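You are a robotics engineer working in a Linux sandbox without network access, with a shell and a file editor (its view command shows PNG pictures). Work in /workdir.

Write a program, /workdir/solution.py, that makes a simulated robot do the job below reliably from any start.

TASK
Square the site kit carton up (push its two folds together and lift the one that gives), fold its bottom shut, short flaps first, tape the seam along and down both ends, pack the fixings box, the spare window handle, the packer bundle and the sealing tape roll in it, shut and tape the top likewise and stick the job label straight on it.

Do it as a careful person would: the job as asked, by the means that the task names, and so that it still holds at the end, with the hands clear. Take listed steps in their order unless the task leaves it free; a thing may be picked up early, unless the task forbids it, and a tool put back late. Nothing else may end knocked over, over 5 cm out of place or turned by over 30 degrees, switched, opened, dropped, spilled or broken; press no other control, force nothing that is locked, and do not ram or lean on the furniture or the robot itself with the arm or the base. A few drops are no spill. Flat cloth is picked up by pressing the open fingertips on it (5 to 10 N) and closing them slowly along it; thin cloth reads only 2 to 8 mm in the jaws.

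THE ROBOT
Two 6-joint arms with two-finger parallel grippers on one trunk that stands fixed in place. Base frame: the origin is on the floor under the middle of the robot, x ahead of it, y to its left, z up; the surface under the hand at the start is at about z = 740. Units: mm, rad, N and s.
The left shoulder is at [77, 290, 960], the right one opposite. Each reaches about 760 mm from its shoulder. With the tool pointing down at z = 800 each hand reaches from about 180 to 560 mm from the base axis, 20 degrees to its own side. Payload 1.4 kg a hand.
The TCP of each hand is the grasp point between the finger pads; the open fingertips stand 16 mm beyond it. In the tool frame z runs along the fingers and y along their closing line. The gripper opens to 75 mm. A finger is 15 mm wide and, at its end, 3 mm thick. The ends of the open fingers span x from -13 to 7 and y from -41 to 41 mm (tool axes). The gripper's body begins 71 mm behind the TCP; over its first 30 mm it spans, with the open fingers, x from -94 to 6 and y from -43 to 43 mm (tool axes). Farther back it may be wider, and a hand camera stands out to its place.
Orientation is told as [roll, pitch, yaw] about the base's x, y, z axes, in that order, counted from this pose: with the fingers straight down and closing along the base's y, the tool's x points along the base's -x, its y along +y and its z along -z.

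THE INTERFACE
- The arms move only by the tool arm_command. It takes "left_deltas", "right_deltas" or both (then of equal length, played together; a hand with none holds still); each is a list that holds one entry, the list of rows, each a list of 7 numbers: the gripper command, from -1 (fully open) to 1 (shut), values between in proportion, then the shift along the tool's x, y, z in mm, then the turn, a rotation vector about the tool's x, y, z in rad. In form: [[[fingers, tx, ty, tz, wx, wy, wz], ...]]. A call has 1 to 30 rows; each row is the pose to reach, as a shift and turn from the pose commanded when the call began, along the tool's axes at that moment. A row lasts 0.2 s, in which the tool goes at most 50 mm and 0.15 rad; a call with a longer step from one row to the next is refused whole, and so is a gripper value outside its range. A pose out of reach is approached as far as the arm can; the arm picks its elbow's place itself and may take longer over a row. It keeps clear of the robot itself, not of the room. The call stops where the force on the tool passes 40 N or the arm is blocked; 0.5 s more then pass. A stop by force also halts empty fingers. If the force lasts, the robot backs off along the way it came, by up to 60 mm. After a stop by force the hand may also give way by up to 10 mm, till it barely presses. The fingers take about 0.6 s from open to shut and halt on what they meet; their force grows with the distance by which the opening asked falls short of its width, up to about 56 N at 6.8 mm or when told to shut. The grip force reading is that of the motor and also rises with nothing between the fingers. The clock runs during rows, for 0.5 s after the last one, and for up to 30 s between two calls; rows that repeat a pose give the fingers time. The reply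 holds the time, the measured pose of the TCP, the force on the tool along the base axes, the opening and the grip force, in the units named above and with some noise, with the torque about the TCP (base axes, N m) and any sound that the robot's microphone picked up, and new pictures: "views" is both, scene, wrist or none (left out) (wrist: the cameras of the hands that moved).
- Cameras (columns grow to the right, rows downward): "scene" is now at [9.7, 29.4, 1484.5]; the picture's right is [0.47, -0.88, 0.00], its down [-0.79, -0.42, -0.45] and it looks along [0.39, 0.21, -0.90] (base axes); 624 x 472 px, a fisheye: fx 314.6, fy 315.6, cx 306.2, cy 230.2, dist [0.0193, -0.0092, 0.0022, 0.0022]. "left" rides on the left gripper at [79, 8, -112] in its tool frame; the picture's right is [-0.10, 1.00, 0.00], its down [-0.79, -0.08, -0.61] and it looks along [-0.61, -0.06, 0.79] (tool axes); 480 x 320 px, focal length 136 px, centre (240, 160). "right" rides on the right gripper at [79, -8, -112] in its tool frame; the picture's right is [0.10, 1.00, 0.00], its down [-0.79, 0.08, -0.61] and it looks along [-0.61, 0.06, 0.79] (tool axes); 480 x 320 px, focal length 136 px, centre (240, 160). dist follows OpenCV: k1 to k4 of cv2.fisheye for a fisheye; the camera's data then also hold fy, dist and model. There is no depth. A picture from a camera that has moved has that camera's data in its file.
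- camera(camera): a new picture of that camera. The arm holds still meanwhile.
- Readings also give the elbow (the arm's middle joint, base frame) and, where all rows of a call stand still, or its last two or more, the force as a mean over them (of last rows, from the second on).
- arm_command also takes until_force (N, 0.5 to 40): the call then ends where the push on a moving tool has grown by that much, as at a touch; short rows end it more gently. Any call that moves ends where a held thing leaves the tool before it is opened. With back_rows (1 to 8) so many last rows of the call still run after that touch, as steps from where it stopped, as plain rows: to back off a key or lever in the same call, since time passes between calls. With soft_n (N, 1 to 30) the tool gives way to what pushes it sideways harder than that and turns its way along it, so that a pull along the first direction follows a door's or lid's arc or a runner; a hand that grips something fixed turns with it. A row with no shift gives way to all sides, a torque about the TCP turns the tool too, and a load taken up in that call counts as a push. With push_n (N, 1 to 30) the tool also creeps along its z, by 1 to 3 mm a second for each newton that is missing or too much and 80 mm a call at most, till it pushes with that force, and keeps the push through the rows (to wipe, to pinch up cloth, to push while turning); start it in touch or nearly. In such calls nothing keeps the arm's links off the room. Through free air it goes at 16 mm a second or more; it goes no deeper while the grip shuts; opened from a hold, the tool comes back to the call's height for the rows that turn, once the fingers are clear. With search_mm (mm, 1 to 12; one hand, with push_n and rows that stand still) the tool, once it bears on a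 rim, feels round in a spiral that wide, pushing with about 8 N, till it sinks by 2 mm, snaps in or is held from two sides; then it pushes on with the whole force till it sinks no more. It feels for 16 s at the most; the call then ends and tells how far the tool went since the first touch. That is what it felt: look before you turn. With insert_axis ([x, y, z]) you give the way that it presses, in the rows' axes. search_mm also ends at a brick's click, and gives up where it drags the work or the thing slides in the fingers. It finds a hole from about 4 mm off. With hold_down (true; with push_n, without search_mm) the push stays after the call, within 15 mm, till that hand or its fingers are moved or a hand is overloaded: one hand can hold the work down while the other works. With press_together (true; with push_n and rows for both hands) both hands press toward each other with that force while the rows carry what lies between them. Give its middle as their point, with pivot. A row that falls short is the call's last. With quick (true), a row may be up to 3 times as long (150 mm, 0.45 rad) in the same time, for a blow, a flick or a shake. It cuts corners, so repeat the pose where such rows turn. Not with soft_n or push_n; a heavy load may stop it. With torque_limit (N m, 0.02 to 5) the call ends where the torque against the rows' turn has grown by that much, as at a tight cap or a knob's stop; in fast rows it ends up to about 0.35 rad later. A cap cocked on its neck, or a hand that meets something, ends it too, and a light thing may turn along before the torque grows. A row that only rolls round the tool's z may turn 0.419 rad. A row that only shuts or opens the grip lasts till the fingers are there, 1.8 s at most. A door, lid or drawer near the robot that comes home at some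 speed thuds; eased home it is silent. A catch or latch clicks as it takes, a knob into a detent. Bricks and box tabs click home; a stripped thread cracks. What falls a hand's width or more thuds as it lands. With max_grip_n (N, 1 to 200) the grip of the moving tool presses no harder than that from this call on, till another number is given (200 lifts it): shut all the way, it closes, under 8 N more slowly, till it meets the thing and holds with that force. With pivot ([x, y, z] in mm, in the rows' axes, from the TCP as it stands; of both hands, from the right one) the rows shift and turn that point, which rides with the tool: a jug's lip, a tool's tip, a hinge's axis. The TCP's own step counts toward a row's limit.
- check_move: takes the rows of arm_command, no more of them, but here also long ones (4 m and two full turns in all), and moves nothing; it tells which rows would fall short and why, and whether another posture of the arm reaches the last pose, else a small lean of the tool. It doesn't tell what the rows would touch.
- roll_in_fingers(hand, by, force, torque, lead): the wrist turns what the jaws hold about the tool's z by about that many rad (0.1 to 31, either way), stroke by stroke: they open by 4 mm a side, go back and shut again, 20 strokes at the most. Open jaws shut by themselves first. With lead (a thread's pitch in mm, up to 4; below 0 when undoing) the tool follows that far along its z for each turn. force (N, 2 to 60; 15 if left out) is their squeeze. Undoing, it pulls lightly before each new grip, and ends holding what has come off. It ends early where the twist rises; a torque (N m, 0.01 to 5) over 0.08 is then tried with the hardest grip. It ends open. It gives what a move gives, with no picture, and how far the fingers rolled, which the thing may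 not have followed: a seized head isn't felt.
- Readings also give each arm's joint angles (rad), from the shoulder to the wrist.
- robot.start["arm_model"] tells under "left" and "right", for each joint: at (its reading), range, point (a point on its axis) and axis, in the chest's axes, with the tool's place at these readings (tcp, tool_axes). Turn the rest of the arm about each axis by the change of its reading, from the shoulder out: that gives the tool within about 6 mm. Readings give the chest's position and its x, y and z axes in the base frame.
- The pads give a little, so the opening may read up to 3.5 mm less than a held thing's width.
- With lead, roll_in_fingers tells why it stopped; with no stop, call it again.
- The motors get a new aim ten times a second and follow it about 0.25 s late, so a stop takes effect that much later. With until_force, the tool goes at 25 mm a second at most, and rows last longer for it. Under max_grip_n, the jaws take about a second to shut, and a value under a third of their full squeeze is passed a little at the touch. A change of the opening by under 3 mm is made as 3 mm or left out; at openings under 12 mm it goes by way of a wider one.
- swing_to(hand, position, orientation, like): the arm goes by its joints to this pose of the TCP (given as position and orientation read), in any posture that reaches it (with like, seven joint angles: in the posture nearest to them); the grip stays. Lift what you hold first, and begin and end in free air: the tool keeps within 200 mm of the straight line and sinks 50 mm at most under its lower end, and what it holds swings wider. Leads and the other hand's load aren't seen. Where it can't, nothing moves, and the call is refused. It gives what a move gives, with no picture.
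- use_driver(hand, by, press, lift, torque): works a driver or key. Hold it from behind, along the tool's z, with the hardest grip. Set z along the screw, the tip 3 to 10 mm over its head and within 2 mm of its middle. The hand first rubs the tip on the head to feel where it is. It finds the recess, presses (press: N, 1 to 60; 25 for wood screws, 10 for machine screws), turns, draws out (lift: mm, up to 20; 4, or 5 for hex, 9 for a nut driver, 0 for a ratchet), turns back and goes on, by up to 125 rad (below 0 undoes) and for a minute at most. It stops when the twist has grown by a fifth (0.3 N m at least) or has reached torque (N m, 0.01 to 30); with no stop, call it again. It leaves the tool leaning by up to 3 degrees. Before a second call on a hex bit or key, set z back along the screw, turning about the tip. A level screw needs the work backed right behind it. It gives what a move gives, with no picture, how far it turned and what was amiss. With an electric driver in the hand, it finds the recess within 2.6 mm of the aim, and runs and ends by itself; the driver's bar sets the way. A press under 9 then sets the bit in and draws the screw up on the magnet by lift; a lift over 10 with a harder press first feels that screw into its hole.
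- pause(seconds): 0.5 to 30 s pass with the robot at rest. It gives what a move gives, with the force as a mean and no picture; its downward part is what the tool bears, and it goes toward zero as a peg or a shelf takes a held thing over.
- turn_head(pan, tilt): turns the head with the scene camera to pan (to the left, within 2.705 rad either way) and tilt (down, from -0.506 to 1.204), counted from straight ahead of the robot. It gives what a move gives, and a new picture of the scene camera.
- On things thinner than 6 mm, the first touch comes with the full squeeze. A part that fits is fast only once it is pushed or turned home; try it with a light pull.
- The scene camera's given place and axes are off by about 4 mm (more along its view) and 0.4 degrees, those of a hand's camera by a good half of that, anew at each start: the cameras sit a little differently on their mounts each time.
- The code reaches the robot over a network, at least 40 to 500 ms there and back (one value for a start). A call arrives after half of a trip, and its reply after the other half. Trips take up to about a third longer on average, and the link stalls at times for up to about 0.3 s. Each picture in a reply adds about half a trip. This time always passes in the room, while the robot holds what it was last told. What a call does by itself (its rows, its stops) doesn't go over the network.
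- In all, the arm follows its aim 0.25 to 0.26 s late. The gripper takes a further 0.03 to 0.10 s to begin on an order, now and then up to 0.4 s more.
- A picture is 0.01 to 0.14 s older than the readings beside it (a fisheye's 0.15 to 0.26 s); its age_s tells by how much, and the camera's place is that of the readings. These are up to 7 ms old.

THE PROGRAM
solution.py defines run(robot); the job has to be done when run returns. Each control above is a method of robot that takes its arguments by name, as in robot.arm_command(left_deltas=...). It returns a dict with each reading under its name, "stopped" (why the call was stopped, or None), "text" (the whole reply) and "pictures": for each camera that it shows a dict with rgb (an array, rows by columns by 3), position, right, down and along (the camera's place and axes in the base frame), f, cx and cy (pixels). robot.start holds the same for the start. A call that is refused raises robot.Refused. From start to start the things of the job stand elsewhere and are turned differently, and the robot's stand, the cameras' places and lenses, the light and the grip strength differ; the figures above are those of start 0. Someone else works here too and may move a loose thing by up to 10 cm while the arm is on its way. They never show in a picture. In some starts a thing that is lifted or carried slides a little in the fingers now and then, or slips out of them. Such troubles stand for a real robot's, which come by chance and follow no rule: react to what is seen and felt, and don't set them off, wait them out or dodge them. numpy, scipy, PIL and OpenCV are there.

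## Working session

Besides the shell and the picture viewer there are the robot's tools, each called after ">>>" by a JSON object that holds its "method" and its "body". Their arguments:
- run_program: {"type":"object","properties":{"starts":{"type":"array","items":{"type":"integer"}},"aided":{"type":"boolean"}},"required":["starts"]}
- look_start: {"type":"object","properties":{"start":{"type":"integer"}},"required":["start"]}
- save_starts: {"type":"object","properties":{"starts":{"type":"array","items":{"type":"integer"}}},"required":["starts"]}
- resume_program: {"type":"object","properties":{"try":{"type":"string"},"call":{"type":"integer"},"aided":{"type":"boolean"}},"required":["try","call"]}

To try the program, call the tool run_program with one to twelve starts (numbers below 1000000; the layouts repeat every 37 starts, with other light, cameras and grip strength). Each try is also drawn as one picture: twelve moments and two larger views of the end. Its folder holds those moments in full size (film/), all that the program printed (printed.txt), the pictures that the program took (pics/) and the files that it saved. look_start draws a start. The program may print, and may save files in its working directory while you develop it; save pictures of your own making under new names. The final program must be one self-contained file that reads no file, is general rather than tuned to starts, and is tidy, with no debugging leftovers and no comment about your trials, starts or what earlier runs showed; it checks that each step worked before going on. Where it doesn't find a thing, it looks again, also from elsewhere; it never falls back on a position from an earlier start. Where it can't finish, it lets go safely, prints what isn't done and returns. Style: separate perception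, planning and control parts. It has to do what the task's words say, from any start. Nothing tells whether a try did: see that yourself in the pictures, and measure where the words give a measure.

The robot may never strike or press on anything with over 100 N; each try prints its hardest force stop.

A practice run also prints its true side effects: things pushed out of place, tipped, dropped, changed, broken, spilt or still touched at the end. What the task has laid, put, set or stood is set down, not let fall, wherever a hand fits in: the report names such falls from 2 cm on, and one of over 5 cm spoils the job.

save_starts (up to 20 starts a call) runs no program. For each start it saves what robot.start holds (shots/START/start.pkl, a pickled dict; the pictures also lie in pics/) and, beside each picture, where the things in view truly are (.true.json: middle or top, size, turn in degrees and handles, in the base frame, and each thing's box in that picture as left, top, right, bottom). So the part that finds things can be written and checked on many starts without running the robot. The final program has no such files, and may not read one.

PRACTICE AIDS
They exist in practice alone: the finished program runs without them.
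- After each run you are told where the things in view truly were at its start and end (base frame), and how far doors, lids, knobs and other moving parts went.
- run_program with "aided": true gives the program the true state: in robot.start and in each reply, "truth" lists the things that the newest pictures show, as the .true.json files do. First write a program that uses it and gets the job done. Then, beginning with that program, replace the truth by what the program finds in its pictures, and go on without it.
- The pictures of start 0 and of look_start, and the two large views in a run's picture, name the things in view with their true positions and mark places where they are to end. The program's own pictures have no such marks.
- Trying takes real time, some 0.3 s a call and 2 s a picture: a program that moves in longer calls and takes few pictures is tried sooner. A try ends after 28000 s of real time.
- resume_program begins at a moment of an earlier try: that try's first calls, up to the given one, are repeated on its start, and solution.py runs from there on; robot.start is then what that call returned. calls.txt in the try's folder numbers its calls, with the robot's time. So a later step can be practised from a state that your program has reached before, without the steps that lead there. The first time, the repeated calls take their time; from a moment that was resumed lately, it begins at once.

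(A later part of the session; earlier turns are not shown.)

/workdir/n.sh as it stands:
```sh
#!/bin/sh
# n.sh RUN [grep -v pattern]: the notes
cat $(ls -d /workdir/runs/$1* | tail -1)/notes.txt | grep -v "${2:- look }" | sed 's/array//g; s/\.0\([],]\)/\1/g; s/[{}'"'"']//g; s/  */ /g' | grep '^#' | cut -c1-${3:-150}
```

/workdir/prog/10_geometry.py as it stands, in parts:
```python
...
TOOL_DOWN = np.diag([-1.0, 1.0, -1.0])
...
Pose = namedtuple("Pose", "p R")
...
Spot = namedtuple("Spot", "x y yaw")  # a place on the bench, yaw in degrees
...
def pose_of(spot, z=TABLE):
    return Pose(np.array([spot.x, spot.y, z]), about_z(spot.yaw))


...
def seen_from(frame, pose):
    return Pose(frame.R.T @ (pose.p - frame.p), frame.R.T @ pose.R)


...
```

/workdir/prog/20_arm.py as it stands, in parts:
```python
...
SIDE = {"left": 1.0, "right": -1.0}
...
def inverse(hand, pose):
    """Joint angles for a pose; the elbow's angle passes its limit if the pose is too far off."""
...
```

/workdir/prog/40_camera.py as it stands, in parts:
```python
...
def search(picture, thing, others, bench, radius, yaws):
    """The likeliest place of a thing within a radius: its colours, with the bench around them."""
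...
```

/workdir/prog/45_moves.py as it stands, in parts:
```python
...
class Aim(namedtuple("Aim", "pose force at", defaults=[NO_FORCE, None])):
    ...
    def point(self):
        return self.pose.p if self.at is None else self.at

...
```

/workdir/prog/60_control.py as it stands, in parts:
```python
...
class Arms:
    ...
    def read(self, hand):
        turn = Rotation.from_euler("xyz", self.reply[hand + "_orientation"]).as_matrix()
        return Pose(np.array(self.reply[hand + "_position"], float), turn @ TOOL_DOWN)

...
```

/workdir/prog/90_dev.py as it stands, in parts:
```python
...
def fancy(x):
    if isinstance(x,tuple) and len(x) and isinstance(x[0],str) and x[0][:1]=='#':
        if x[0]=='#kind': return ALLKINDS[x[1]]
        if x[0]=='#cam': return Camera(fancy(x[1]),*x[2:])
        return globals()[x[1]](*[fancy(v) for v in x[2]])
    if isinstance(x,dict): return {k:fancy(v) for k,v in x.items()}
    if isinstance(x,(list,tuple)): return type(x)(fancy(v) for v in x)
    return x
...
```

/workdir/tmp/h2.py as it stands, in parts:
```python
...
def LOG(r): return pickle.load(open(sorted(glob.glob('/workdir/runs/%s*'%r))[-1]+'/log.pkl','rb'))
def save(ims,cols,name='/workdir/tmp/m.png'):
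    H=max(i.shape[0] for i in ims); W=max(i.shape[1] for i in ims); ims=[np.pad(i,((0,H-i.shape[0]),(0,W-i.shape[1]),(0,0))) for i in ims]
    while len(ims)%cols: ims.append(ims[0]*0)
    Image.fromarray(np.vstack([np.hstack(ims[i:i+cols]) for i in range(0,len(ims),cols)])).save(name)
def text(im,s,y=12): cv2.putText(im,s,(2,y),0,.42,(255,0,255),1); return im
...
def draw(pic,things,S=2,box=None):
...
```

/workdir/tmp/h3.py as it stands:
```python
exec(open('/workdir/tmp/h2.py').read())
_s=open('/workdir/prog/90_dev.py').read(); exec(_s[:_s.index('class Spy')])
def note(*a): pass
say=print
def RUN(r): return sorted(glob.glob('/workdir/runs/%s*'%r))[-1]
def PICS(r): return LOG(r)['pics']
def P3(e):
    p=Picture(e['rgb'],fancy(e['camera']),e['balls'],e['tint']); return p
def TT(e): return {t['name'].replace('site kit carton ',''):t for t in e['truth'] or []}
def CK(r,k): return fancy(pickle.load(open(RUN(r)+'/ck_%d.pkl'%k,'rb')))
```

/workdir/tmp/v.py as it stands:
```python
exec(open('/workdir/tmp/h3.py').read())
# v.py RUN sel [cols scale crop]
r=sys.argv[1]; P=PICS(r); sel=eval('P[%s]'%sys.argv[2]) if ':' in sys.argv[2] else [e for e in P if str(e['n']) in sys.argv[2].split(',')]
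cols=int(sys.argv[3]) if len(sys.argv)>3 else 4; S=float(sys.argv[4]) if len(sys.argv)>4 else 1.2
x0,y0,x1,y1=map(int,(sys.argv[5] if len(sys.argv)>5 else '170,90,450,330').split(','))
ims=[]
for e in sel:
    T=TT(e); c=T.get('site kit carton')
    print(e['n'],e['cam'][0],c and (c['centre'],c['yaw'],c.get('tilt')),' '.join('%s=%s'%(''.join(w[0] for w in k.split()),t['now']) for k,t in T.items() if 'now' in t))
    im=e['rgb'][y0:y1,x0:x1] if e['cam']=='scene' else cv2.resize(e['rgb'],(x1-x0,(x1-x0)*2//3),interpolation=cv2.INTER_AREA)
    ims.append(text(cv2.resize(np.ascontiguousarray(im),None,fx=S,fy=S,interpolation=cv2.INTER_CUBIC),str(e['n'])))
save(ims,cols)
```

```bash
cd /workdir; ls runs/075_start150/pics | head -8; du -sh runs/075_start157/*| sort -h | tail -3; df -h /workdir | tail -1; sed -n 60,156p prog/20_arm.py; cat tmp/f.py
```

```text
000_left.json
000_left.png
000_right.json
000_right.png
000_scene.json
000_scene.png
003_scene.json
003_scene.png
3.2M	runs/075_start157/film
60M	runs/075_start157/pics
121M	runs/075_start157/log.pkl
/dev/vda        252G  3.9G   78G   5% /
    wrist = flexor + WRIST_LINK * way(pitch)
    z = math.cos(aside) * way(pitch) + math.sin(aside) * across
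    unrolled = way(pitch + math.pi / 2)
    x = math.cos(roll) * unrolled + math.sin(roll) * cross(z, unrolled)
    R = np.array([x, cross(z, x), z]).T
    points = np.array([shoulder(hand), root, elbow, flexor, wrist, wrist])
    axes = np.array([-s * UP, across, across, across, -s * unrolled, -s * z])
    return Pose(wrist + R @ WRIST_TO_TCP, R), points, axes


def resting(hand):
    return Pose(np.array([130.0, 570.0 * SIDE[hand], 1010.0]), about_z(75 * SIDE[hand]) @ TOOL_DOWN)


def forward(hand, q):
    return chain(hand, q)[0]


def joint_margin(q):
    return float(np.minimum(q - LIMITS[:, 0], LIMITS[:, 1] - q).min())


def within_limits(q):
    return np.clip(q, LIMITS[:, 0] + 0.015, LIMITS[:, 1] - 0.015)


def reachable(hand, pose):
    """The pose itself, or a near one that keeps inside the joints' limits."""
    q = inverse(hand, pose)
    return pose if joint_margin(q) > 0.01 else forward(hand, within_limits(q))


def give(hand, q, at):
    """How far each joint gives way, per newton along each axis, when the tool pushes at a point."""
    _, points, axes = chain(hand, q)
    return np.cross(axes, at - points) / 1000 / STIFFNESS[:, None]


class Calibration(namedtuple("Calibration", "joints shift mount")):
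    """What has to be added to an arm's joint readings, to its place and to its camera's pose."""

    SPREAD = np.array([0.03] * 6 + [6.0, 5.0, 3.0] + [2.0] * 3 + [0.004] * 3)

    @classmethod
    def of(cls, values):
        return cls(values[:6], values[6:9], Pose(values[9:12], rotation(values[12:])))

    def tool(self, hand, q):
        p, R = forward(hand, q + self.joints)
        return Pose(p + self.shift, R)

    def readings(self, hand, pose):
        return inverse(hand, Pose(pose.p - self.shift, pose.R)) - self.joints


FINGER_BALLS = np.array([(-3, 1, 11, 5), (-8, 2, 4, 6), (1, 2, 2, 5), (-13, 3, -8, 9), (-2, 3, -9, 8),
                         (-22, 5, -22, 12), (-6, 5, -23, 11), (-42, 8, -38, 15), (-10, 8, -42, 15),
                         (-70, 8, -56, 14)], float)
PALM_BALLS = np.array([(x, y, -80, 22) for x in (-16, -44, -72) for y in (-21, 21)]
                      + [(-44, 0, z, 31) for z in (-115, -140, -165)]
                      + [(90, 0, -120, 16), (62, 0, -118, 7), (38, 0, -116, 7), (14, 0, -114, 9)],
                      float)


def hand_balls(opening):
    finger = FINGER_BALLS + [0, opening / 2, 0, 0]
    return np.vstack([finger, finger * [1, -1, 1, 1], PALM_BALLS])


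def carried_by(pose, balls):
    return np.hstack([pose.p + balls[:, :3] @ pose.R.T, balls[:, 3:]])


def arm_balls(hand, q, on_tool):
    """Balls that fill the arm, after those that ride on its tool."""
    pose, (_, root, elbow, flexor, wrist, _), axes = chain(hand, q)
    back, link = SIDE[hand] * axes[4], unit(wrist - flexor)
    offset = cross(unit(flexor - elbow), axes[1])
    balls = [(*wrist + back * d - link * e, r)
             for d, e, r in ((35, 0, 32), (60, 0, 31), (60, 35, 28), (35, 60, 30), (0, 74, 40))]
    balls += [(*elbow + (flexor - elbow) * t + offset * 30 * (1 - t), r)
              for t, r in zip(np.linspace(0, 0.85, 7), (58, 52, 42, 36, 34, 34, 34))]
    balls += [(*root + (elbow - root) * t, r)
              for t, r in zip(np.linspace(0.2, 0.85, 5), (45, 42, 42, 45, 52))]
    return np.vstack([carried_by(pose, on_tool), balls])


BASE = Pose(np.zeros(3), np.eye(3))
TRUNK = [block(BASE, (-80, -420, 860), (160, 420, 895)),
         block(BASE, (-80, -50, 890), (5, 50, 1550)),
         *(block(BASE, (-80, 270 * s, 845), (178, 420 * s, 900)) for s in SIDE.values())]


def gap_to_body(hand, balls):
    """Of an arm's balls from the trunk, and of its hand and wrist from its own shoulder."""
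    joint = np.array([[*shoulder(hand) + 18 * X, 68.0]])
    return min(gap_to_boxes(balls[:-10], TRUNK), gap_between_balls(balls[:-12], joint))
exec(open('/workdir/tmp/h3.py').read())
for c in LOG(sys.argv[1])['calls']:
    if int(sys.argv[2])<=c['n']<=int(sys.argv[3]) and c['name']!='camera':
        r=c['reply']; print(c['n'],*[np.round(r[h+k],d).tolist() if d else [int(v) for v in np.round(r[h+k])] for h in (sys.argv[4:] or SIDE) for k,d in (('_position',0),('_force',0))],r.get('heard') or '')
```

```bash
cd /workdir; cat > tmp/a.py <<'E'
exec(open('/workdir/tmp/h3.py').read())
for r,ns in (('075_start150',(113,114,115)),('075_start171',(403,404,405,406,407,408,409,410,411,412,413,414,415,416,417,418))):
    for c in LOG(r)['calls']:
        if c['n'] in ns:
            R=c['reply']; print(c['n'],c['name'],' '.join(c['stack'][1:6]),[v for k,v in R.items() if 'reach' in k], R.get('stopped'))
            if c['n'] in (114,404,418):
                for h in SIDE: print('   ',h,R[h+'_position'],R[h+'_joint angles'],R[h+'_elbow'],R[h+'_force'])
E
python3 tmp/a.py; ./n.sh 075_start171 'follow\|look\|find' 150 | tail -14
```

```text
113 arm_command fingers:1846 set_down:1982 put:2311 move_thing:2319 make_room:2386 [] None
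114 arm_command move:1804 set_down:1984 put:2311 move_thing:2319 make_room:2386 ["row 2 (row 2: the arm would meet the robot's body; short by 7.0 mm and 0.0 rad)"] None
    left [120.3, 569.6, 1012.5] [-1.332, 0.182, 0.0, 1.496, 1.452, 1.604, 0.016] [76.1, 366.1, 1219.8] [0.7, 0.1, 0.2]
    right [324.3, 229.3, 778.4] [1.241, 1.218, 0.0, 0.822, 0.728, 2.293, 1.325] [147.0, -47.1, 1051.0] [0.1, -0.1, 1.3]
115 arm_command move:1804 relax:1841 withdraw:2353 attempt:2561 run:2614 [] None
403 arm_command move:1804 settle:1814 go:2118 go:2635 cut:2177 [] None
404 arm_command move:1804 settle:1814 go:2118 go:2635 cut:2178 ["row 10 (row 10: the arm would meet the robot's body; short by 3.0 mm and 0.0 rad)"] None
    left [395.9, -79.1, 929.4] [0.588, 0.709, 0.0, 1.314, 0.614, 0.789, 0.391] [220.1, 193.1, 1160.1] [-0.3, -0.1, 17.2]
    right [110.7, -129.8, 1039.4] [2.403, -1.346, 0.0, 2.695, 0.686, 2.794, -0.25] [234.9, -460.0, 1019.1] [1.4, 0.6, -5.2]
405 arm_command move:1804 relax:1841 withdraw:2353 attempt:2561 run:2614 [] None
406 arm_command move:1804 travel:1862 put:2310 withdraw:2361 attempt:2561 [] None
407 arm_command move:1804 travel:1862 put:2310 withdraw:2361 attempt:2561 [] None
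408 arm_command move:1804 travel:1862 put:2310 withdraw:2361 attempt:2561 [] None
409 arm_command move:1804 settle:1814 set_down:1971 put:2311 withdraw:2361 [] None
410 arm_command move:1804 settle:1814 set_down:1971 put:2311 withdraw:2361 [] None
411 arm_command move:1804 settle:1814 set_down:1971 put:2311 withdraw:2361 [] None
412 arm_command move:1804 settle:1814 set_down:1972 put:2311 withdraw:2361 [] None
413 arm_command move:1804 settle:1814 set_down:1972 put:2311 withdraw:2361 [] None
414 arm_command move:1804 settle:1814 set_down:1980 put:2311 withdraw:2361 [] None
415 arm_command fingers:1846 set_down:1982 put:2311 withdraw:2361 attempt:2561 [] None
416 arm_command move:1804 set_down:1984 put:2311 withdraw:2361 attempt:2561 [] None
417 arm_command move:1804 travel:1862 rest:1876 withdraw:2364 attempt:2561 [] None
418 arm_command move:1804 travel:1862 rest:1876 withdraw:2364 attempt:2561 ['row 1 (row 1: joint 4 at its end (1 is at the shoulder); short by 21.0 mm and 0.052 rad)'] None
    left [163.4, 565.6, 1107.6] [-1.155, 0.04, 0.0, 1.251, 1.524, 1.644, -0.01] [72.2, 328.0, 1224.0] [0.7, 0.5, 1.6]
    right [416.5, -667.7, 790.5] [-0.974, 1.143, 0.0, 0.895, 1.1, 1.293, 1.527] [206.1, -515.2, 1069.0] [-0.2, -0.1, -0.5]
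#392 tape [-125.5 0. -21. 43. ] [7. 0. 0.] miss [11.1 -8.5 -0.1] F [ 8.7 2.6 -3.8] 
#393 tape [-125.5 0. -30. 43. ] [7. 0. 0.] miss [11.2 -3.9 3.7] F [10.3 4.4 -5.3] 
#395 tape [-125.5 0. -40. 43. ] [7. 0. 0.] miss [11. -1.5 0. ] F [ 9.7 3.8 -4.7] rip
#396 tape [-125.5 0. -50. 43. ] [7. 0. 0.] miss [11. 0.4 0.4] F [ 9. 2.9 -4.1] rip
#397 tape [-125.5 0. -60. 43. ] [7. 0. 0.] miss [11.1 0.6 0.2] F [ 8.5 2.4 -3.7] 
#398 tape [-125.5 0. -60. 48. ] [5. 0. 0.] miss [11.2 6.4 -2.1] F [ 6. 1.9 -4.3] 
#399 tape [-125.5 0. -60. 53. ] [5. 0. 0.] miss [11.6 8.9 0.8] F [ 4.7 0.5 -3. ] snap
#400 tape [-125.5 0. -60. 53. ] [2. 0. 0.] miss [10. 2.6 1.5] F [ 2.5 1.6 -3.8] 
#402 tape [-125.5 0. -60. 53. ] [0. 0. 0.] miss [ 2.2 0.9 -5.5] F [ 0.4 -0. -1.8] 
#403 tape [-155.5 0. -50. 50. ] [0. 0. 0.] miss [-2.7 -4.2 -9.1] F [ 0.4 0.2 -1.7] 
#404 TROUBLE right hand out of reach, approached as far as the arm can: row 10 (row 10: the arm would meet the robots body; short by 3.0 mm and 0.0 ra
#414 set tape gun 21.70 [-3.5 0.4 -2.7]
#418 FAILED in 6 tape the bottom Trouble(left hand out of reach, approached as far as the arm can: row 1 (row 1: joint 4 at its end (1 is at the shoul
#418 Traceback (most recent call last):
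```

```bash
cd /workdir; ./n.sh 075_start150 'follow' 190 | tail -22; ./n.sh 075_start148 'follow\|look\|find' 150 | sed -n '/== 7/,$p' | head -30;  ./n.sh 075_start157 'follow\|look\|find' 150 | grep -B3 -A1 TROUBLE
```

```text
#95 find carton 0 [ 498.2 -285. -105.4] [2.] 1.00 0.97 142 0
#95 find window handle 130 [447.5 351.9 0.5] [] 0.79026365 0.57 49 0
#95 look [(leaf, [797, -356, -6]), (cart, [498, -285, -105]), (tape, [451, -618, 9]), (labe, [642, 54, 35]), (pack, [596, -113, 27]), (wind, [448, 352, 0]), (seal, [303, 336, 4]), (fixi, [55
#98 confirm packer bundle right [-2.9 3.5 0.7] [] 0.81 70
#102 grip packer bundle 29.30 [ 1.1 0.3 -0.4]
#112 set packer bundle 29.30 [-0.5 1.5 6. ]
#114 TROUBLE right hand out of reach, approached as far as the arm can: row 2 (row 2: the arm would meet the robots body; short by 7.0 mm and 0.0 rad)
#121 set packer bundle 47.10 [-4.1 -3.5 -6.5]
#128 find carton 0 [ 498.3 -285. -105.4] [2.] 1.00 0.97 142 0
#128 find packer bundle 130 [ 581. -205.1 -20. ] [] 0.4709654 0.00 7 0
#128 look [(leaf, [797, -356, -6]), (cart, [498, -285, -105]), (tape, [450, -618, 10]), (labe, [642, 54, 35]), (wind, [448, 352, 1]), (seal, [303, 336, 4]), (fixi, [555, 289, -0]), (pack, [5
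#131 confirm packer bundle right [0. 0. 0.] [] 0.00 69
#132 confirm packer bundle None [0. 0. 0.] [] 0.00 31
#132 TROUBLE the packer bundle has been moved
#135 find carton 0 [ 498.1 -285.2 -105.4] [2.] 1.00 0.97 142 0
#135 find packer bundle 130 [ 581. -205.1 -20. ] [] 0.4709773 0.00 8 0
#135 look [(leaf, [797, -356, -6]), (cart, [498, -285, -105]), (tape, [450, -618, 10]), (labe, [642, 54, 35]), (wind, [448, 352, 1]), (seal, [303, 336, 4]), (fixi, [555, 289, -1]), (pack, [5
#137 confirm packer bundle right [0. 0. 0.] [] 0.00 70
#138 confirm packer bundle None [0. 0. 0.] [] 0.00 30
#138 TROUBLE the packer bundle has been moved
#138 FAILED in 1 make room Trouble(the packer bundle has been moved)
#138 Traceback (most recent call last):
#442 == 7 turn it upright cpu 2.84 clock 1045.30
#443 shift 1.02 [360 20 -20] (0, left: 65, right: 80)
#446 confirm carton None [ 0.2 0.4 -0. ] [ 1.2 -1. 2.6 1.3] 0.97 153
#447 spread -2.33
#448 spread -2.94
#449 spread -2.16
#459 confirm fixings box left [ 0.3 -1.8 0.4] [] 1.00 94
#464 grip fixings box 49.40 [-1.2 -0. -1.3]
#469 confirm carton None [ 0.1 -0.1 -0.1] [ 0.9 -0.9 3.3 1.3] 0.79 129
#474 caught [-0.3 -0.7 22.7]
#479 caught [-0.7 -0.2 22.3]
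#485 set fixings box 49.20 [-2.9 2.7 3.3]
#487 == 8 pack the fixings box cpu 4.38 clock 1159.70
#494 confirm window handle left [-0.8 -0.9 -0.2] [] 0.85 87
#499 grip window handle 15.40 [-0.2 -0.9 -0.8]
#504 confirm carton None [-0. 0. -0.] [ 0.6 -1. 3. 1.5] 0.81 124
#509 caught [ 2.4 -2.9 31.3]
#515 caught [ 2.7 -3.6 31.5]
#521 caught [ 1.8 -2.6 31.5]
#523 TROUBLE the window handle does not go down
#531 set window handle 15.40 [-2.4 0.1 -0.6]
#539 confirm window handle left [-0.1 -1. -0.4] [] 0.84 89
#543 grip window handle 15.40 [-1.1 -0.2 -0.9]
#548 confirm carton None [-0.3 0. 0. ] [-0.4 -1.3 2.9 1.5] 0.80 124
#553 caught [ 3.7 -2.2 31. ]
#559 caught [ 2. -3.1 30.9]
#564 caught [ 2.9 -4.1 31.2]
#566 TROUBLE the window handle does not go down
#574 set window handle 15.40 [-1.3 0. -0.9]
#582 confirm window handle left [-0.1 -0.9 -1.1] [] 0.86 87
#455 spread -1.74
#464 confirm fixings box left [-2.9 -3. -0.2] [] 1.00 83
#469 grip fixings box 49.00 [-1.2 -0.1 -1.3]
#472 TROUBLE stopped in row 5 (left hand): the held thing left the tool; the commanded pose is now the measured one
#482 confirm fixings box left [-2.2 -2.7 -0.4] [] 1.00 85
--
#866 caught [ 1.4 -1.5 23.6]
#871 caught [ 0.9 -0.1 24.4]
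#876 caught [ 0.1 -0.2 23.4]
#877 TROUBLE the tape gun does not go down
#884 caught [ 1.4 -1.1 25. ]
--
#1033 == 14 tape the top cpu 4.98 clock 2524.60
#1037 confirm tape gun right [ 5.9 -2.3 -1. ] [] 0.88 78
#1043 grip tape gun 21.70 [-1.6 0.5 -4. ]
#1045 TROUBLE stopped in row 5 (right hand): the held thing left the tool; the commanded pose is now the measured one
#1053 confirm tape gun right [ 6.2 -2.5 -1.1] [] 0.89 79
```

```bash
cd /workdir; cat > tmp/a.py <<'E'
exec(open('/workdir/tmp/h3.py').read())
ims=[]
P=PICS('075_start150')
for e in P:
    if e['n']>=116:
        print(e['n'],e['cam'],[(k[:6],t['centre'],t['yaw']) for k,t in TT(e).items() if 'bundle' in k])
        if e['n'] in (117,118,119,120,130,131,132,137,138):
            T=fancy(e['things']); im=draw(P3(e),list(T.values()),2); im=im[200:700,200:800] if e['cam']=='scene' else cv2.resize(im,(600,400))
            ims.append(text(np.ascontiguousarray(im),str(e['n'])))
save(ims[-4:],2)
E
python3 tmp/a.py
```

```text
128 scene [('packer', [341.0, 196.0, 752.0], 155.0)]
131 right [('packer', [341.0, 196.0, 752.0], 155.0)]
132 scene [('packer', [341.0, 196.0, 752.0], 155.0)]
135 scene [('packer', [341.0, 196.0, 752.0], 155.0)]
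137 right [('packer', [341.0, 196.0, 752.0], 155.0)]
138 scene [('packer', [341.0, 196.0, 752.0], 155.0)]
```

View /workdir/tmp/m.png

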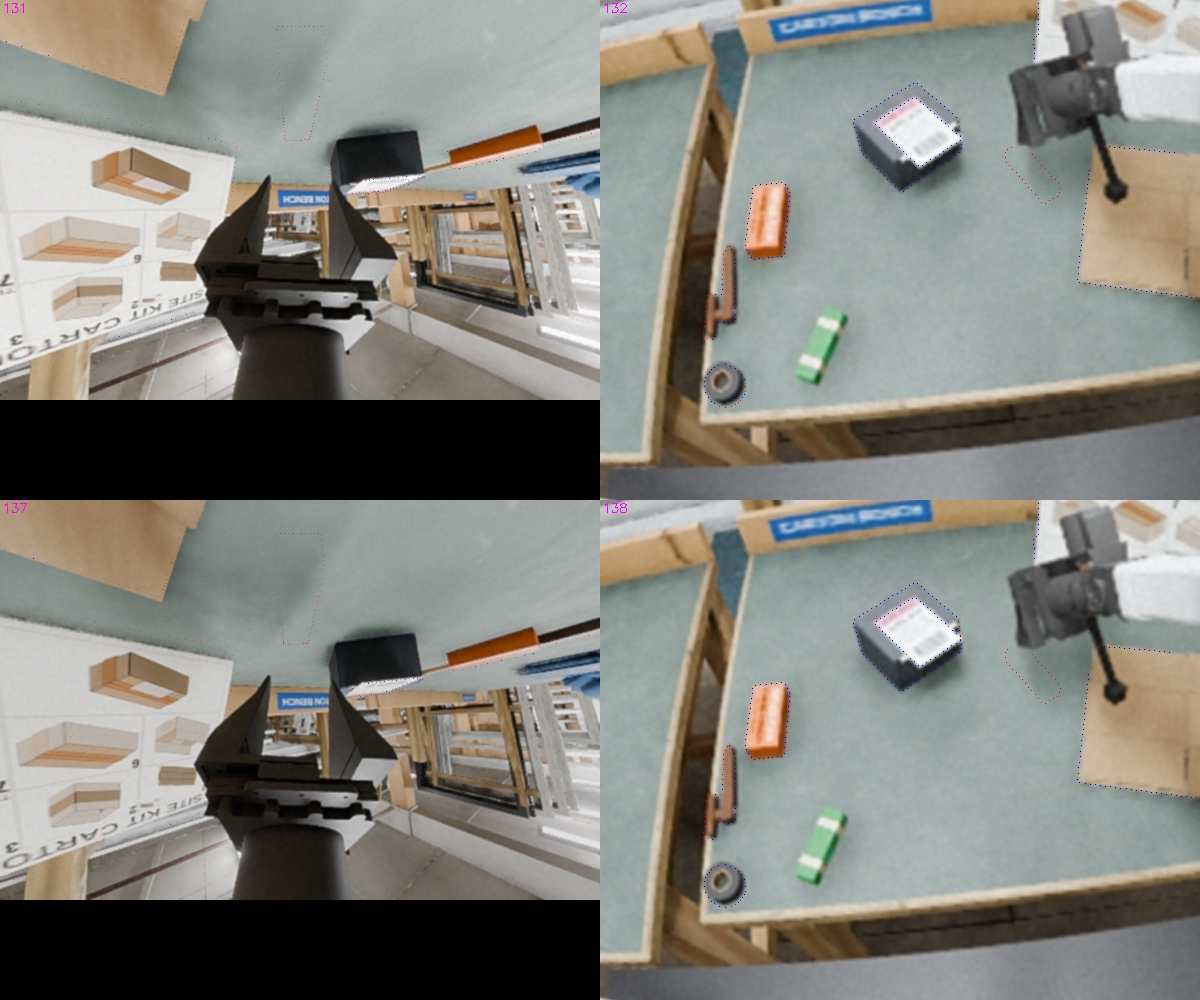

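```bash
cd /workdir; sed -n '/^def refine/,$p' prog/40_camera.py; sed -n '60,151p' prog/30_things.py
```

```text
def refine(pictures, thing, others, shift=12.0, turn=8.0):
    """The thing where the pictures show it, from a fair guess, and how well it fits there."""
    def changed(values):
        return Thing(thing.kind, Spot(*values[:3]), tuple(values[3:]))

    def scene(camera):
        return lambda values: (camera, changed(values).solids())

    fold = 2.5 if thing.kind is not LYING else 0.1 if thing.angles[0] < 5 else 8.0
    fit = fit_outlines([(p, scene(p.camera), solids_of(others)) for p in pictures],
                       [*thing.spot, *thing.angles],
                       [shift, shift, 1e-3 if thing.kind.yaws == ROUND else turn] + [fold] * len(thing.angles),
                       (9, 6, 4, 3, 3) if pictures[0].camera.distortion else (15, 9, 6, 4, 3))
    return changed(fit.values), fit


CELL = 4.0


def cast(solids, eye, z, origin, size):
    """Masks, by colour, of the shadows that solids throw from the eye onto a level grid."""
    masks = {}
    for colour, points in solids:
        shadow = eye[:2] + (points[:, :2] - eye[:2]) * (z - eye[2]) / (points[:, 2:] - eye[2])
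        hull = cv2.convexHull(np.round((shadow - origin)[:, ::-1] * 16 / CELL).astype(np.int32))
        for mask in masks.values():
            cv2.fillConvexPoly(mask, hull, 0.0, shift=4)
        cv2.fillConvexPoly(masks.setdefault(colour, np.zeros(size, np.float32)), hull, 1.0, shift=4)
    return masks


def search(picture, thing, others, bench, radius, yaws):
    """The likeliest place of a thing within a radius: its colours, with the bench around them."""
    eye = picture.camera.pose.p
    points = np.vstack([solid.points for solid in thing.solids()])
    z, here = points[:, 2].mean(), np.array(thing.spot[:2])
    half = int((1.25 * np.linalg.norm(points[:, :2] - here, axis=1).max() + 30) / CELL)
    steps = np.arange(-half - int(radius / CELL), half + int(radius / CELL) + 1) * CELL
    grid = level_grid(here[0] + steps, here[1] + steps, z)
    taken = sum(cast(solids_of(others), eye, z, grid[0, 0, :2], grid.shape[:2]).values(),
                np.zeros(grid.shape[:2], np.float32))
    known = picture.shows(grid) & (cv2.dilate(taken, np.ones((3, 3))) == 0)
    pixels = picture.camera.project(grid)

    def seen(colour, otherwise):
        match = np.clip(sample(picture.colours[colour], pixels), 0, 1)
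        return np.where(known, match, otherwise).astype(np.float32)

    inside = {colour: seen(colour, 0.25) for colour, _ in thing.solids()}
    around = seen("bench", 0.6)
    off_bench = overhang(bench, grid[half:-half, half:-half]) > 0
    best = (-1.0, None)
    for yaw in yaws:
        turned = thing.moved(thing.spot._replace(yaw=yaw))
        masks = cast(turned.solids(), eye, z, here - half * CELL, (2 * half + 1,) * 2)
        whole = sum(masks.values())
        ring = cv2.dilate(whole, np.ones((7, 7))) - cv2.dilate(whole, np.ones((3, 3)))
        score = cv2.matchTemplate(around, ring / ring.sum(), cv2.TM_CCORR)
        for colour, mask in masks.items():
            score += 1.5 * cv2.matchTemplate(inside[colour], mask / whole.sum(), cv2.TM_CCORR)
        score[off_bench] = 0
        cell = np.array(np.unravel_index(score.argmax(), score.shape))
        if score.max() > best[0]:
            best = score.max(), Spot(*(here + (cell - int(radius / CELL)) * CELL), yaw)
    return thing.moved(best[1]), best[0] / 2.5


def find_bench(picture):
    """The bench by its front and left rim; its known size also sets the head camera right."""
    grid = level_grid(np.arange(100, 1100, CELL), np.arange(-900, 760, CELL), TABLE)
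    green = sample(picture.colours["bench"], picture.camera.project(grid)) > 0.5
    _, regions = cv2.connectedComponents(cv2.morphologyEx(green.astype(np.uint8), cv2.MORPH_OPEN,
                                                          np.ones((4, 4))), connectivity=4)
    ahead = regions[np.abs(grid[..., 1]) < 250]
    top = grid[regions == np.bincount(ahead[ahead > 0], minlength=2).argmax()]
    front, left = np.percentile(top[:, 0], 1) - 5, np.percentile(top[:, 1], 99) + 8
    camera = picture.camera

    def scene(values):
        eye = Pose(camera.pose.p + values[3] * UP, rotation([*values[4:], 0]) @ camera.pose.R)
        return camera.at(eye), Thing(BENCH, Spot(*values[:3])).solids()

    guess = [front + BENCH_DEPTH / 2, left - BENCH_WIDTH / 2, 0, 0, 0, 0]
    fit = fit_outlines([(picture, scene, [])], guess, [20, 20, 3, 7, 0.008, 0.008], (12, 8, 5, 3, 3))
    picture.camera = scene(fit.values)[0]
    return Thing(BENCH, Spot(*fit.values[:3])), fit


def fit_hand(hand, sightings, things):
    """A hand's calibration from its pictures of known things.

    A sighting is a picture, the joint readings and the camera's pose on the tool.
    """
    def scene(camera, q, on_tool, solids):
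        def seen(values):
            calibration = Calibration.of(values)
            eye = compose(compose(calibration.tool(hand, q), on_tool), calibration.mount)
            return camera.at(eye), solids
        return seen

    views = [(picture, scene(picture.camera, q, on_tool, thing.solids()),
              solids_of(other for other in things if other is not thing and other.kind is not BENCH))
             for picture, q, on_tool in sightings for thing in things if thing.kind is not LEAFLET]
    fit = fit_outlines(views, np.zeros(15), Calibration.SPREAD, (22, 16, 10, 6, 4, 3))
    return Calibration.of(fit.values), fit


def slots_favour(picture, flat):
    """How much darker the flat carton is where its slots should be than where they would be
    if it lay the other way round."""
    def darkest(x):
        places = np.array([[point(flat.frame, x + dx, side * y, 8) for dx in range(-12, 13, 2)]
                           for side in (-1, 1) for y in range(55, 116, 4)])
        light = sample(picture.light, picture.camera.project(places))[picture.shows(places).all(1)]
        return np.mean(np.median(light, axis=1) - light.min(axis=1)) if len(light) else 0.0

    return darkest(WIDTH - LENGTH / 2) - darkest(LENGTH / 2)


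def turned_round(flat):
    return flat.moved(Spot(*point(flat.frame, WIDTH, 0, 0)[:2], wrap(flat.spot.yaw + 180)))


def fits(fit):
    return fit.points >= 12 and fit.support >= 0.5


def cover(picture, thing):
    """How much more of the area within a thing's outline has its colours than has not."""
    steps, z = np.arange(-100, 100) * CELL, TABLE + 100
    grid = level_grid(thing.spot.x + steps, thing.spot.y + steps, z)
    masks = cast(thing.solids(), picture.camera.pose.p, z, grid[0, 0, :2], grid.shape[:2])
    known, pixels = picture.shows(grid), picture.camera.project(grid)
    return sum(np.sum(mask * known * (2 * np.clip(sample(picture.colours[colour], pixels), 0, 1) - 1))
               for colour, mask in masks.items())


def lid_evidence(picture, thing):
    """For a carton whose top should be one flat face: 1 if no part of that is dark, else -1."""
    if thing.kind is not ON_END and not (thing.angles[2:] and min(thing.angles) > 80):
        return 0
    walls = thing.boxes()[0]
    shares = level_grid(np.linspace(-0.85, 0.85, 15), np.linspace(-0.8, 0.8, 11), 1.0).reshape(-1, 3)
    red = sample(picture.rgb, picture.camera.project(walls.centre + shares * walls.half @ walls.axes.T))[:, 0]
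    return 1 if np.percentile(red, 8) > 0.8 * np.median(red) else -1


def find(picture, guesses, others, bench, radius, any_way=False):
    """The guess that the picture bears out best, moved by up to a radius, and its support."""
    found = [Choice(0.0, None)]
    for thing in guesses:
        yaws = thing.kind.yaws if any_way else thing.spot.yaw + np.arange(-40, 41, 8)
        score = 1.0
        for reach in (radius, 40) if radius > 200 else (radius,) if radius else ():
            thing, score = search(picture, thing, others, bench, reach, yaws)
        thing, fit = refine([picture], thing, others)
        note('find',thing.kind.name,radius,np.array(thing.spot),np.array(thing.angles),score,fit.support,fit.points,lid_evidence(picture,thing))
        if fits(fit) and score > 0.45:
            found.append(Choice(fit.support + 0.12 * lid_evidence(picture, thing), thing))
    least = max(choice.merit for choice in found) - 0.15
    return max((choice for choice in found if choice.merit >= least),
               key=lambda choice: cover(picture, choice.option) if choice.option else 0)


        solids.append(Solid("warm", hinge + (CORNERS + (1, 0, 1))
                            @ np.array([FLAP / 2 * along, wide * across, CARD / 2 * face])))
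    return solids


TO_FLAP_EDGES, TO_SHUT_FACE = HEIGHT / 2 + FLAP + 1.5, HEIGHT / 2 + CARD  # from the walls' middle
TO_END, TO_SIDE = LENGTH / 2 + CARD, WIDTH / 2 + CARD
LYING = Kind("carton", lying_carton, ANY_WAY)
UPSIDE_DOWN = Kind("carton", functools.partial(standing_carton, TO_FLAP_EDGES), EITHER_END)
ON_END = rigid("carton", range(-90, 90, 10),
               cuboid("warm", (-TO_FLAP_EDGES, TO_SHUT_FACE), (-TO_SIDE, TO_SIDE), (0, 2 * TO_END)))
UPRIGHT = Kind("carton", functools.partial(standing_carton, TO_SHUT_FACE), EITHER_END)
WALL_MIDDLE = {UPSIDE_DOWN: TO_FLAP_EDGES, UPRIGHT: TO_SHUT_FACE}
OPEN, SHUT = (0.0,) * 4, (90.0,) * 4

FIXINGS = rigid("fixings box", EITHER_END, cuboid("warm", (-55, 55), (-25, 25), (0, 32)))
HANDLE = rigid("window handle", ANY_WAY,
               cuboid("warm", (-71, -7), (10, 20), (0, 18)),
               cuboid("warm", (-46, -31), (-6, 10), (2, 16)),
               prism("warm", [(-48, -5), (-47, -19), (60, -11), (71, -5), (58, 1)], 0, 18))
BUNDLE = rigid("packer bundle", EITHER_END, cuboid("green", (-50, 50), (-14.5, 14.5), (0, 24)))
ROLL = rigid("sealing tape roll", ROUND, drum("dark", 0, 0, 27, (0, 20)))
CONTENTS = (FIXINGS, HANDLE, BUNDLE, ROLL)
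GUN = rigid("tape gun", ANY_WAY,
            cuboid("red", (-153, -28), (-28, -5), (14, 44)),
            drum("warm", 31.5, 7, 55, (5, 55)),
            drum("dark", 141.5, -50.5, 12, (4, 56)))
FEEDER = rigid("label feeder", ANY_WAY,
               cuboid("dark", (-23, 84), (-59, 59), (0, FEEDER_HEIGHT - 1)),
               cuboid("white", (-LABEL_LENGTH / 2, LABEL_LENGTH / 2),
                      (-LABEL_WIDTH / 2, LABEL_WIDTH / 2), (FEEDER_HEIGHT - 1, FEEDER_HEIGHT)))
LEAFLET = rigid("leaflet", FACING,
                cuboid("white", (-96, 96), (-210, 210), (0, 3)),
                Solid("white", np.array([(x + thick, y, z) for x, z in ((-96, 0), (40, 265))
                                         for y in (-210, 210) for thick in (0, 4)], float)))
BENCH_DEPTH, BENCH_WIDTH = 691.0, 1329.0
BENCH = rigid("bench", FACING, cuboid("bench", (-BENCH_DEPTH / 2, BENCH_DEPTH / 2),
                                   (-BENCH_WIDTH / 2, BENCH_WIDTH / 2), (-0.1, 0)))


class Thing(namedtuple("Thing", "kind spot angles", defaults=[()])):
    """A thing at its place on the bench, with the angles of its folds if it has any."""

    @property
    def frame(self):
        return pose_of(self.spot)

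    def solids(self):
        p, R = self.frame
        return [Solid(colour, p + points @ R.T) for colour, points in self.kind.build(*self.angles)]

    def boxes(self):
        return [block(self.frame, points.min(0), points.max(0))
                for _, points in self.kind.build(*self.angles)]

    def balls(self):
        return np.vstack([fill(box, 25.0) for box in self.boxes()])

    def moved(self, spot):
        return self._replace(spot=spot)


def rim(carton):
    """The frame in the middle of a standing carton, at the height of its long flaps' hinges."""
    return pose_of(carton.spot, TABLE + WALL_MIDDLE[carton.kind] + HEIGHT / 2)


def uncreased(carton):
    """The sides whose long flaps still stand straight."""
    return [side for side, angle in zip((1, -1), carton.angles[2:]) if angle < 11]


def refolded(thing):
    """The thing with its folds at other angles that they may have taken."""
    if thing.kind is LYING:
        return [thing._replace(angles=(angle,)) for angle in (2.0, 30.0, 60.0, 90.0)]
    pairs = [*itertools.product((0.0, 25.0, 53.0), repeat=2), SHUT[2:]]
    return [thing._replace(angles=(*thing.angles[:2], *pair)) for pair in pairs if thing.angles]


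def open_walls(carton):
    """The walls of the upright carton with their open flaps, as boxes."""
    top = TO_SHUT_FACE + TO_FLAP_EDGES
    return [block(carton.frame, s * np.array(low), s * np.array(high) + top * UP) for s in (-1, 1)
            for low, high in (((LENGTH / 2, -TO_SIDE, 0), (TO_END, TO_SIDE, 0)),
                              ((-TO_END, WIDTH / 2, 0), (TO_END, TO_SIDE, 0)))]


def overhang(bench, points):
    """How far points lie beyond the bench's green top; below 0 inside it."""
    local = np.abs((points - bench.frame.p) @ bench.frame.R)
    return np.maximum(local[..., 0] - BENCH_DEPTH / 2, local[..., 1] - BENCH_WIDTH / 2)
```

```bash
cd /workdir; python3 tmp/v.py 075_start148 '469,488,489,504,532,533,548,575' 4 2 170,170,330,320 | cut -c1-150;  python3 tmp/f.py 075_start148 468 486 left; python3 tmp/f.py 075_start148 504 512 left
```

```text
469 s ([347.0, -51.0, 790.0], 161.0, 90) ftf=1.1 ltf=0.4 btf=1.0 rtf=1.3 lw=87.5 bw=92.5 lbf=89.8 fbf=90.1 rw=87.5
504 s ([347.0, -51.0, 790.0], 161.0, 90) btf=1.0 ltf=0.1 ftf=1.1 rtf=1.3 bw=92.5 lw=87.5 lbf=89.7 bbf=90.0 rw=87.5
548 s ([347.0, -51.0, 790.0], 161.0, 90) btf=1.0 ltf=-1.0 ftf=1.1 rtf=1.3 bw=92.5 lw=87.5 lbf=89.7 bbf=90.0 rw=87.5
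468 [388, -16, 956] [3, -1, -1] 
470 [388, -16, 956] [3, -2, -1] 
471 [390, -18, 960] [0, 0, -3] 
472 [389, -18, 963] [1, 0, -4] 
473 [392, -22, 810] [0, 0, -2] 
474 [391, -21, 805] [1, 0, -2] 
475 [390, -15, 954] [1, 0, -3] 
476 [389, -15, 960] [0, 0, -3] 
477 [390, -14, 964] [1, 0, -4] 
478 [392, -16, 810] [1, -2, -2] 
479 [392, -16, 804] [0, -1, -1] 
480 [391, -11, 952] [0, 0, -3] 
481 [391, -11, 959] [0, 0, -4] 
482 [391, -10, 963] [0, 0, -4] 
483 [394, -13, 810] [0, 0, -2] 
484 [394, -13, 804] [-1, 0, -1] 
485 [392, -10, 785] [1, 0, 1] 
486 [392, -10, 783] [0, 0, 1] 
505 [399, 19, 957] [2, -2, -1] 
506 [400, 19, 957] [0, -2, -2] 
507 [403, 19, 962] [-3, 1, -3] 
508 [407, 15, 805] [0, 0, 3] 
509 [407, 15, 804] [1, -1, 9] 
510 [400, 17, 953] [-1, 1, -3] 
511 [400, 17, 953] [0, 0, -2] 
512 [400, 16, 959] [0, 1, -3] 
```

View /workdir/tmp/m.png

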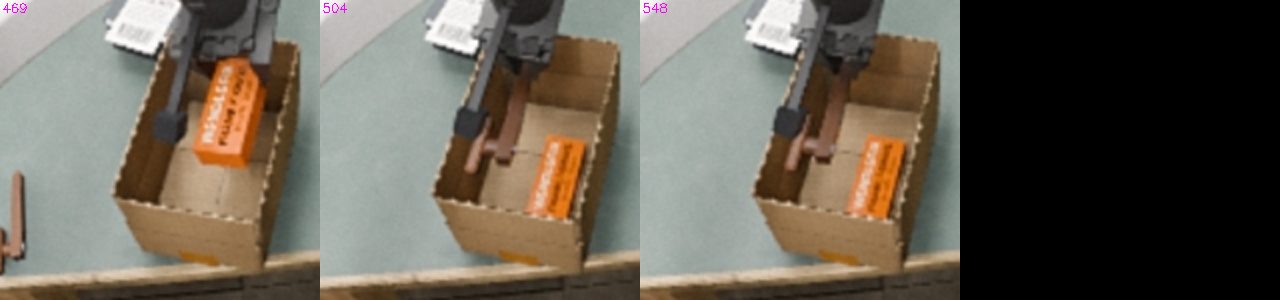

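```bash
cd /workdir; cat > tmp/a.py <<'E'
exec(open('/workdir/tmp/h3.py').read())
def tool(c,cal,h):
    r=c['reply']; R=Rotation.from_euler('xyz',r[h+'_orientation']).as_matrix()@TOOL_DOWN
    return cal[h].tool(h,inverse(h,Pose(np.array(r[h+'_position']),R)))
for run,ns,cs in (('075_start148',(474,485,509,515,521,553),(372,22,-19)),('074',(432,457,480,504),(407.9,140.1,-20.1))):
    L=LOG(run); cal=fancy(L['pics'][-1]['cal']); F=pose_of(Spot(*cs))
    print([ (e['n'],np.array(fancy(e['things'])['carton'].spot).round(1), [TT(e)[k]['top'] for k in ('inside',) if k in TT(e)]) for e in L['pics'] if e['n'] in (504,451)])
    for c in L['calls']:
        if c['n'] in ns:
            T=seen_from(F,tool(c,cal,'left'))
            print(c['n'],'tcp',T.p.round(),'z',T.R[:,2].round(2),'palm',[point(T,-94,y,-71).round().tolist() for y in (-43,43)],'back',point(T,-94,0,-101).round(),'cam',point(T,90,8,-120).round(), c['reply']['left_force'],c['reply']['left_torque'])
E
python3 tmp/a.py
```

```text
[(504, array([368.2,  20. , -18.8]), [[372.0, 22.0, 748.0]])]
474 tcp [ 33. -30.  59.] z [ 0.3 -0.2 -0.9] palm [[101.0, -52.0, 163.0], [100.0, 33.0, 145.0]] back [ 91.  -4. 181.] cam [-90.  -4. 142.] [0.7, 0.3, -1.8] [-0.03, -0.06, 0.02]
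485 tcp [ 29. -19.  40.] z [ 0.3 -0.2 -0.9] palm [[98.0, -42.0, 142.0], [97.0, 42.0, 125.0]] back [ 89.   6. 162.] cam [-93.   5. 125.] [0.6, -0.2, 1.2] [0.1, 0.09, 0.03]
509 tcp [36.  9. 59.] z [ 0.3 -0.  -0.9] palm [[102.0, -33.0, 157.0], [102.0, 53.0, 157.0]] back [ 92.  11. 185.] cam [-88.  17. 143.] [0.9, -0.6, 8.6] [0.03, 0.12, 0.07]
515 tcp [37.  4. 59.] z [ 0.3 -0.  -0.9] palm [[102.0, -38.0, 158.0], [102.0, 48.0, 157.0]] back [ 93.   6. 186.] cam [-88.  13. 143.] [-0.2, 0.1, 7.7] [-0.03, -0.03, 0.03]
521 tcp [36.  1. 59.] z [ 0.3 -0.  -0.9] palm [[101.0, -41.0, 158.0], [101.0, 45.0, 157.0]] back [ 91.   3. 186.] cam [-89.  10. 143.] [0.5, -0.6, 2.8] [0.07, 0.06, -0.01]
553 tcp [37. 10. 59.] z [ 0.3 -0.  -0.9] palm [[103.0, -31.0, 157.0], [102.0, 55.0, 156.0]] back [ 93.  12. 185.] cam [-87.  18. 143.] [-0.6, -0.2, 5.7] [0.0, -0.03, 0.0]
[(451, array([408.3, 142.2, -19. ]), [[409.0, 137.0, 748.0]])]
432 tcp [ 33. -23.  35.] z [ 0.3 -0.2 -0.9] palm [[102.0, -45.0, 137.0], [100.0, 39.0, 120.0]] back [ 92.   3. 157.] cam [-89.  -1. 119.] [-1.5, 0.7, 1.8] [0.04, -0.11, 0.02]
457 tcp [33. 17. 26.] z [ 0.3  0.  -0.9] palm [[102.0, -25.0, 123.0], [99.0, 61.0, 123.0]] back [ 91.  18. 151.] cam [-90.  21. 113.] [0.7, 0.0, 2.8] [0.04, 0.16, 0.01]
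480 tcp [61. 38. 33.] z [ 0.6  0.2 -0.7] palm [[87.0, -35.0, 132.0], [88.0, 48.0, 155.0]] back [ 68.   0. 166.] cam [-85.  37.  69.] [-0.1, -0.9, 1.3] [-0.01, 0.04, -0.07]
504 tcp [ -2. -17.  65.] z [ 0.  -0.2 -1. ] palm [[92.0, -44.0, 143.0], [92.0, 40.0, 126.0]] back [ 92.   4. 164.] cam [-92.  15. 180.] [-1.2, 0.2, 0.5] [0.0, 0.03, 0.0]
```

```bash
cd /workdir; ls runs/074_start3/pics | grep png | sed -n '1,6p;$p' | tr '\n' ' '; head -2 runs/074_start3/calls.txt; cat prog/00_head.py; cat tmp/h4.py | head -30; python3 - <<'E'
exec(open('/workdir/tmp/h3.py').read())
import glob,re
seen=set()
for f in glob.glob('/workdir/runs/0[2-7]*/printed.txt')+glob.glob('/workdir/runs/0[2-7]*/notes.txt'):
    for l in open(f,errors='ignore'):
        m=re.search(r'out of reach.*',l)
        if m:
            k=re.sub(r'[\d.]+','N',m.group(0))[:150]
            if k not in seen: seen.add(k); print(m.group(0)[:220])
E
```

```text
458_scene.png 459_scene.png 462_scene.png 471_scene.png 472_scene.png 475_left.png 898_scene.png 1 1.8 s swing_to
2 3.9 s swing_to
"""Erects, packs, tapes and labels the site kit carton.

The file has these parts: geometry; models of the robot and of the things; perception;
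planning; control; and the job, which ties them together. Lengths are in mm, forces in N,
joint angles in rad and all other angles in degrees.
"""

import functools
import itertools
import math
from collections import namedtuple

import cv2
import numpy as np
from scipy.optimize import minimize
from scipy.spatial.distance import cdist
from scipy.spatial.transform import Rotation

TABLE = 740.0


class Trouble(Exception):
    """A step did not go as it should."""


class Choice(namedtuple("Choice", "merit option")):
    """The best option that was found, or None, and how good it is."""

    def option_or(self, complaint):
        if self.option is None:
            raise Trouble(complaint)
        return self.option


exec(open('/workdir/tmp/h3.py').read())
LAY=fancy(pickle.load(open('/workdir/tmp/lay.pkl','rb')))
COL=dict(warm=(220,160,100),red=(230,40,40),green=(30,170,60),dark=(50,50,60),white=(250,250,250),bench=(150,175,165))
def top(things,bench,title='',mm=4.0,extra=()):
    im=np.full((int(1000/mm),int(1500/mm),3),90,np.uint8)
    px=lambda P:np.stack([(600-P[...,1])/mm,(1000-P[...,0])/mm],-1).round().astype(np.int32)
    for t in [bench,*things]:
        for c,P in t.solids(): cv2.fillConvexPoly(im,cv2.convexHull(px(P)),COL[c])
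        if t.kind is LYING: cv2.circle(im,tuple(px(point(t.frame,-110,-100,0))),3,(0,0,255),-1)
    for t in extra:
        for c,P in t.solids(): cv2.polylines(im,[cv2.convexHull(px(P))],True,(0,0,255))
    for h in SIDE: cv2.circle(im,tuple(px(shoulder(h))),3,(0,0,0),-1); cv2.circle(im,tuple(px(shoulder(h))),int(600/mm),(120,120,120),1)
    return text(im,title)
def jm(paths): return min(joint_margin(inverse(h,a.pose)) for h,p in paths.items() for a in p)
def show(name,paths):
    for h,p in paths.items():
        o=''
        for a in p:
            q=inverse(h,a.pose); m=np.r_[q-LIMITS[:,0],LIMITS[:,1]-q]; k=m.argmin(); o+=' %3d%s'%(100*m[k],'%d%s'%(k%6+1,'-+'[k//6]) and ('/%d%s'%(k%6+1,'-+'[k//6]) if m[k]<.2 else ''))
        print('%-8s %s'%(name,h[0]),o)
out of reach, approached as far as the arm can: row 25 (row 25: the arm would meet the robot's body; short by 10.0 mm and 0.035 rad)
out of reach, approached as far as the arm can: row 25 (row 25: the arm would meet the robot's body; short by 10.0 mm and 0.035 rad)")
out of reach, approached as far as the arm can: row 1 (row 1: joint 4 at its end (1 is at the shoulder); short by 21.0 mm and 0.052 rad)')
out of reach, approached as far as the arm can row 1 (row 1: joint 6 at its end (1 is at the shoulder); short by 5.0 mm and 0.017 rad)
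out of reach, approached as far as the arm can row 18 (row 18: joint 4, 6 at its end (1 is at the shoulder); short by 3.0 mm and 0.035 rad)
out of reach, approached as far as the arm can row 7 (row 7: the arm would meet the other arm; short by 7.0 mm and 0.017 rad)
out of reach, approached as far as the arm can: row 1 (row 1: joint 4 at its end (1 is at the shoulder); short by 21.0 mm and 0.052 rad)
```

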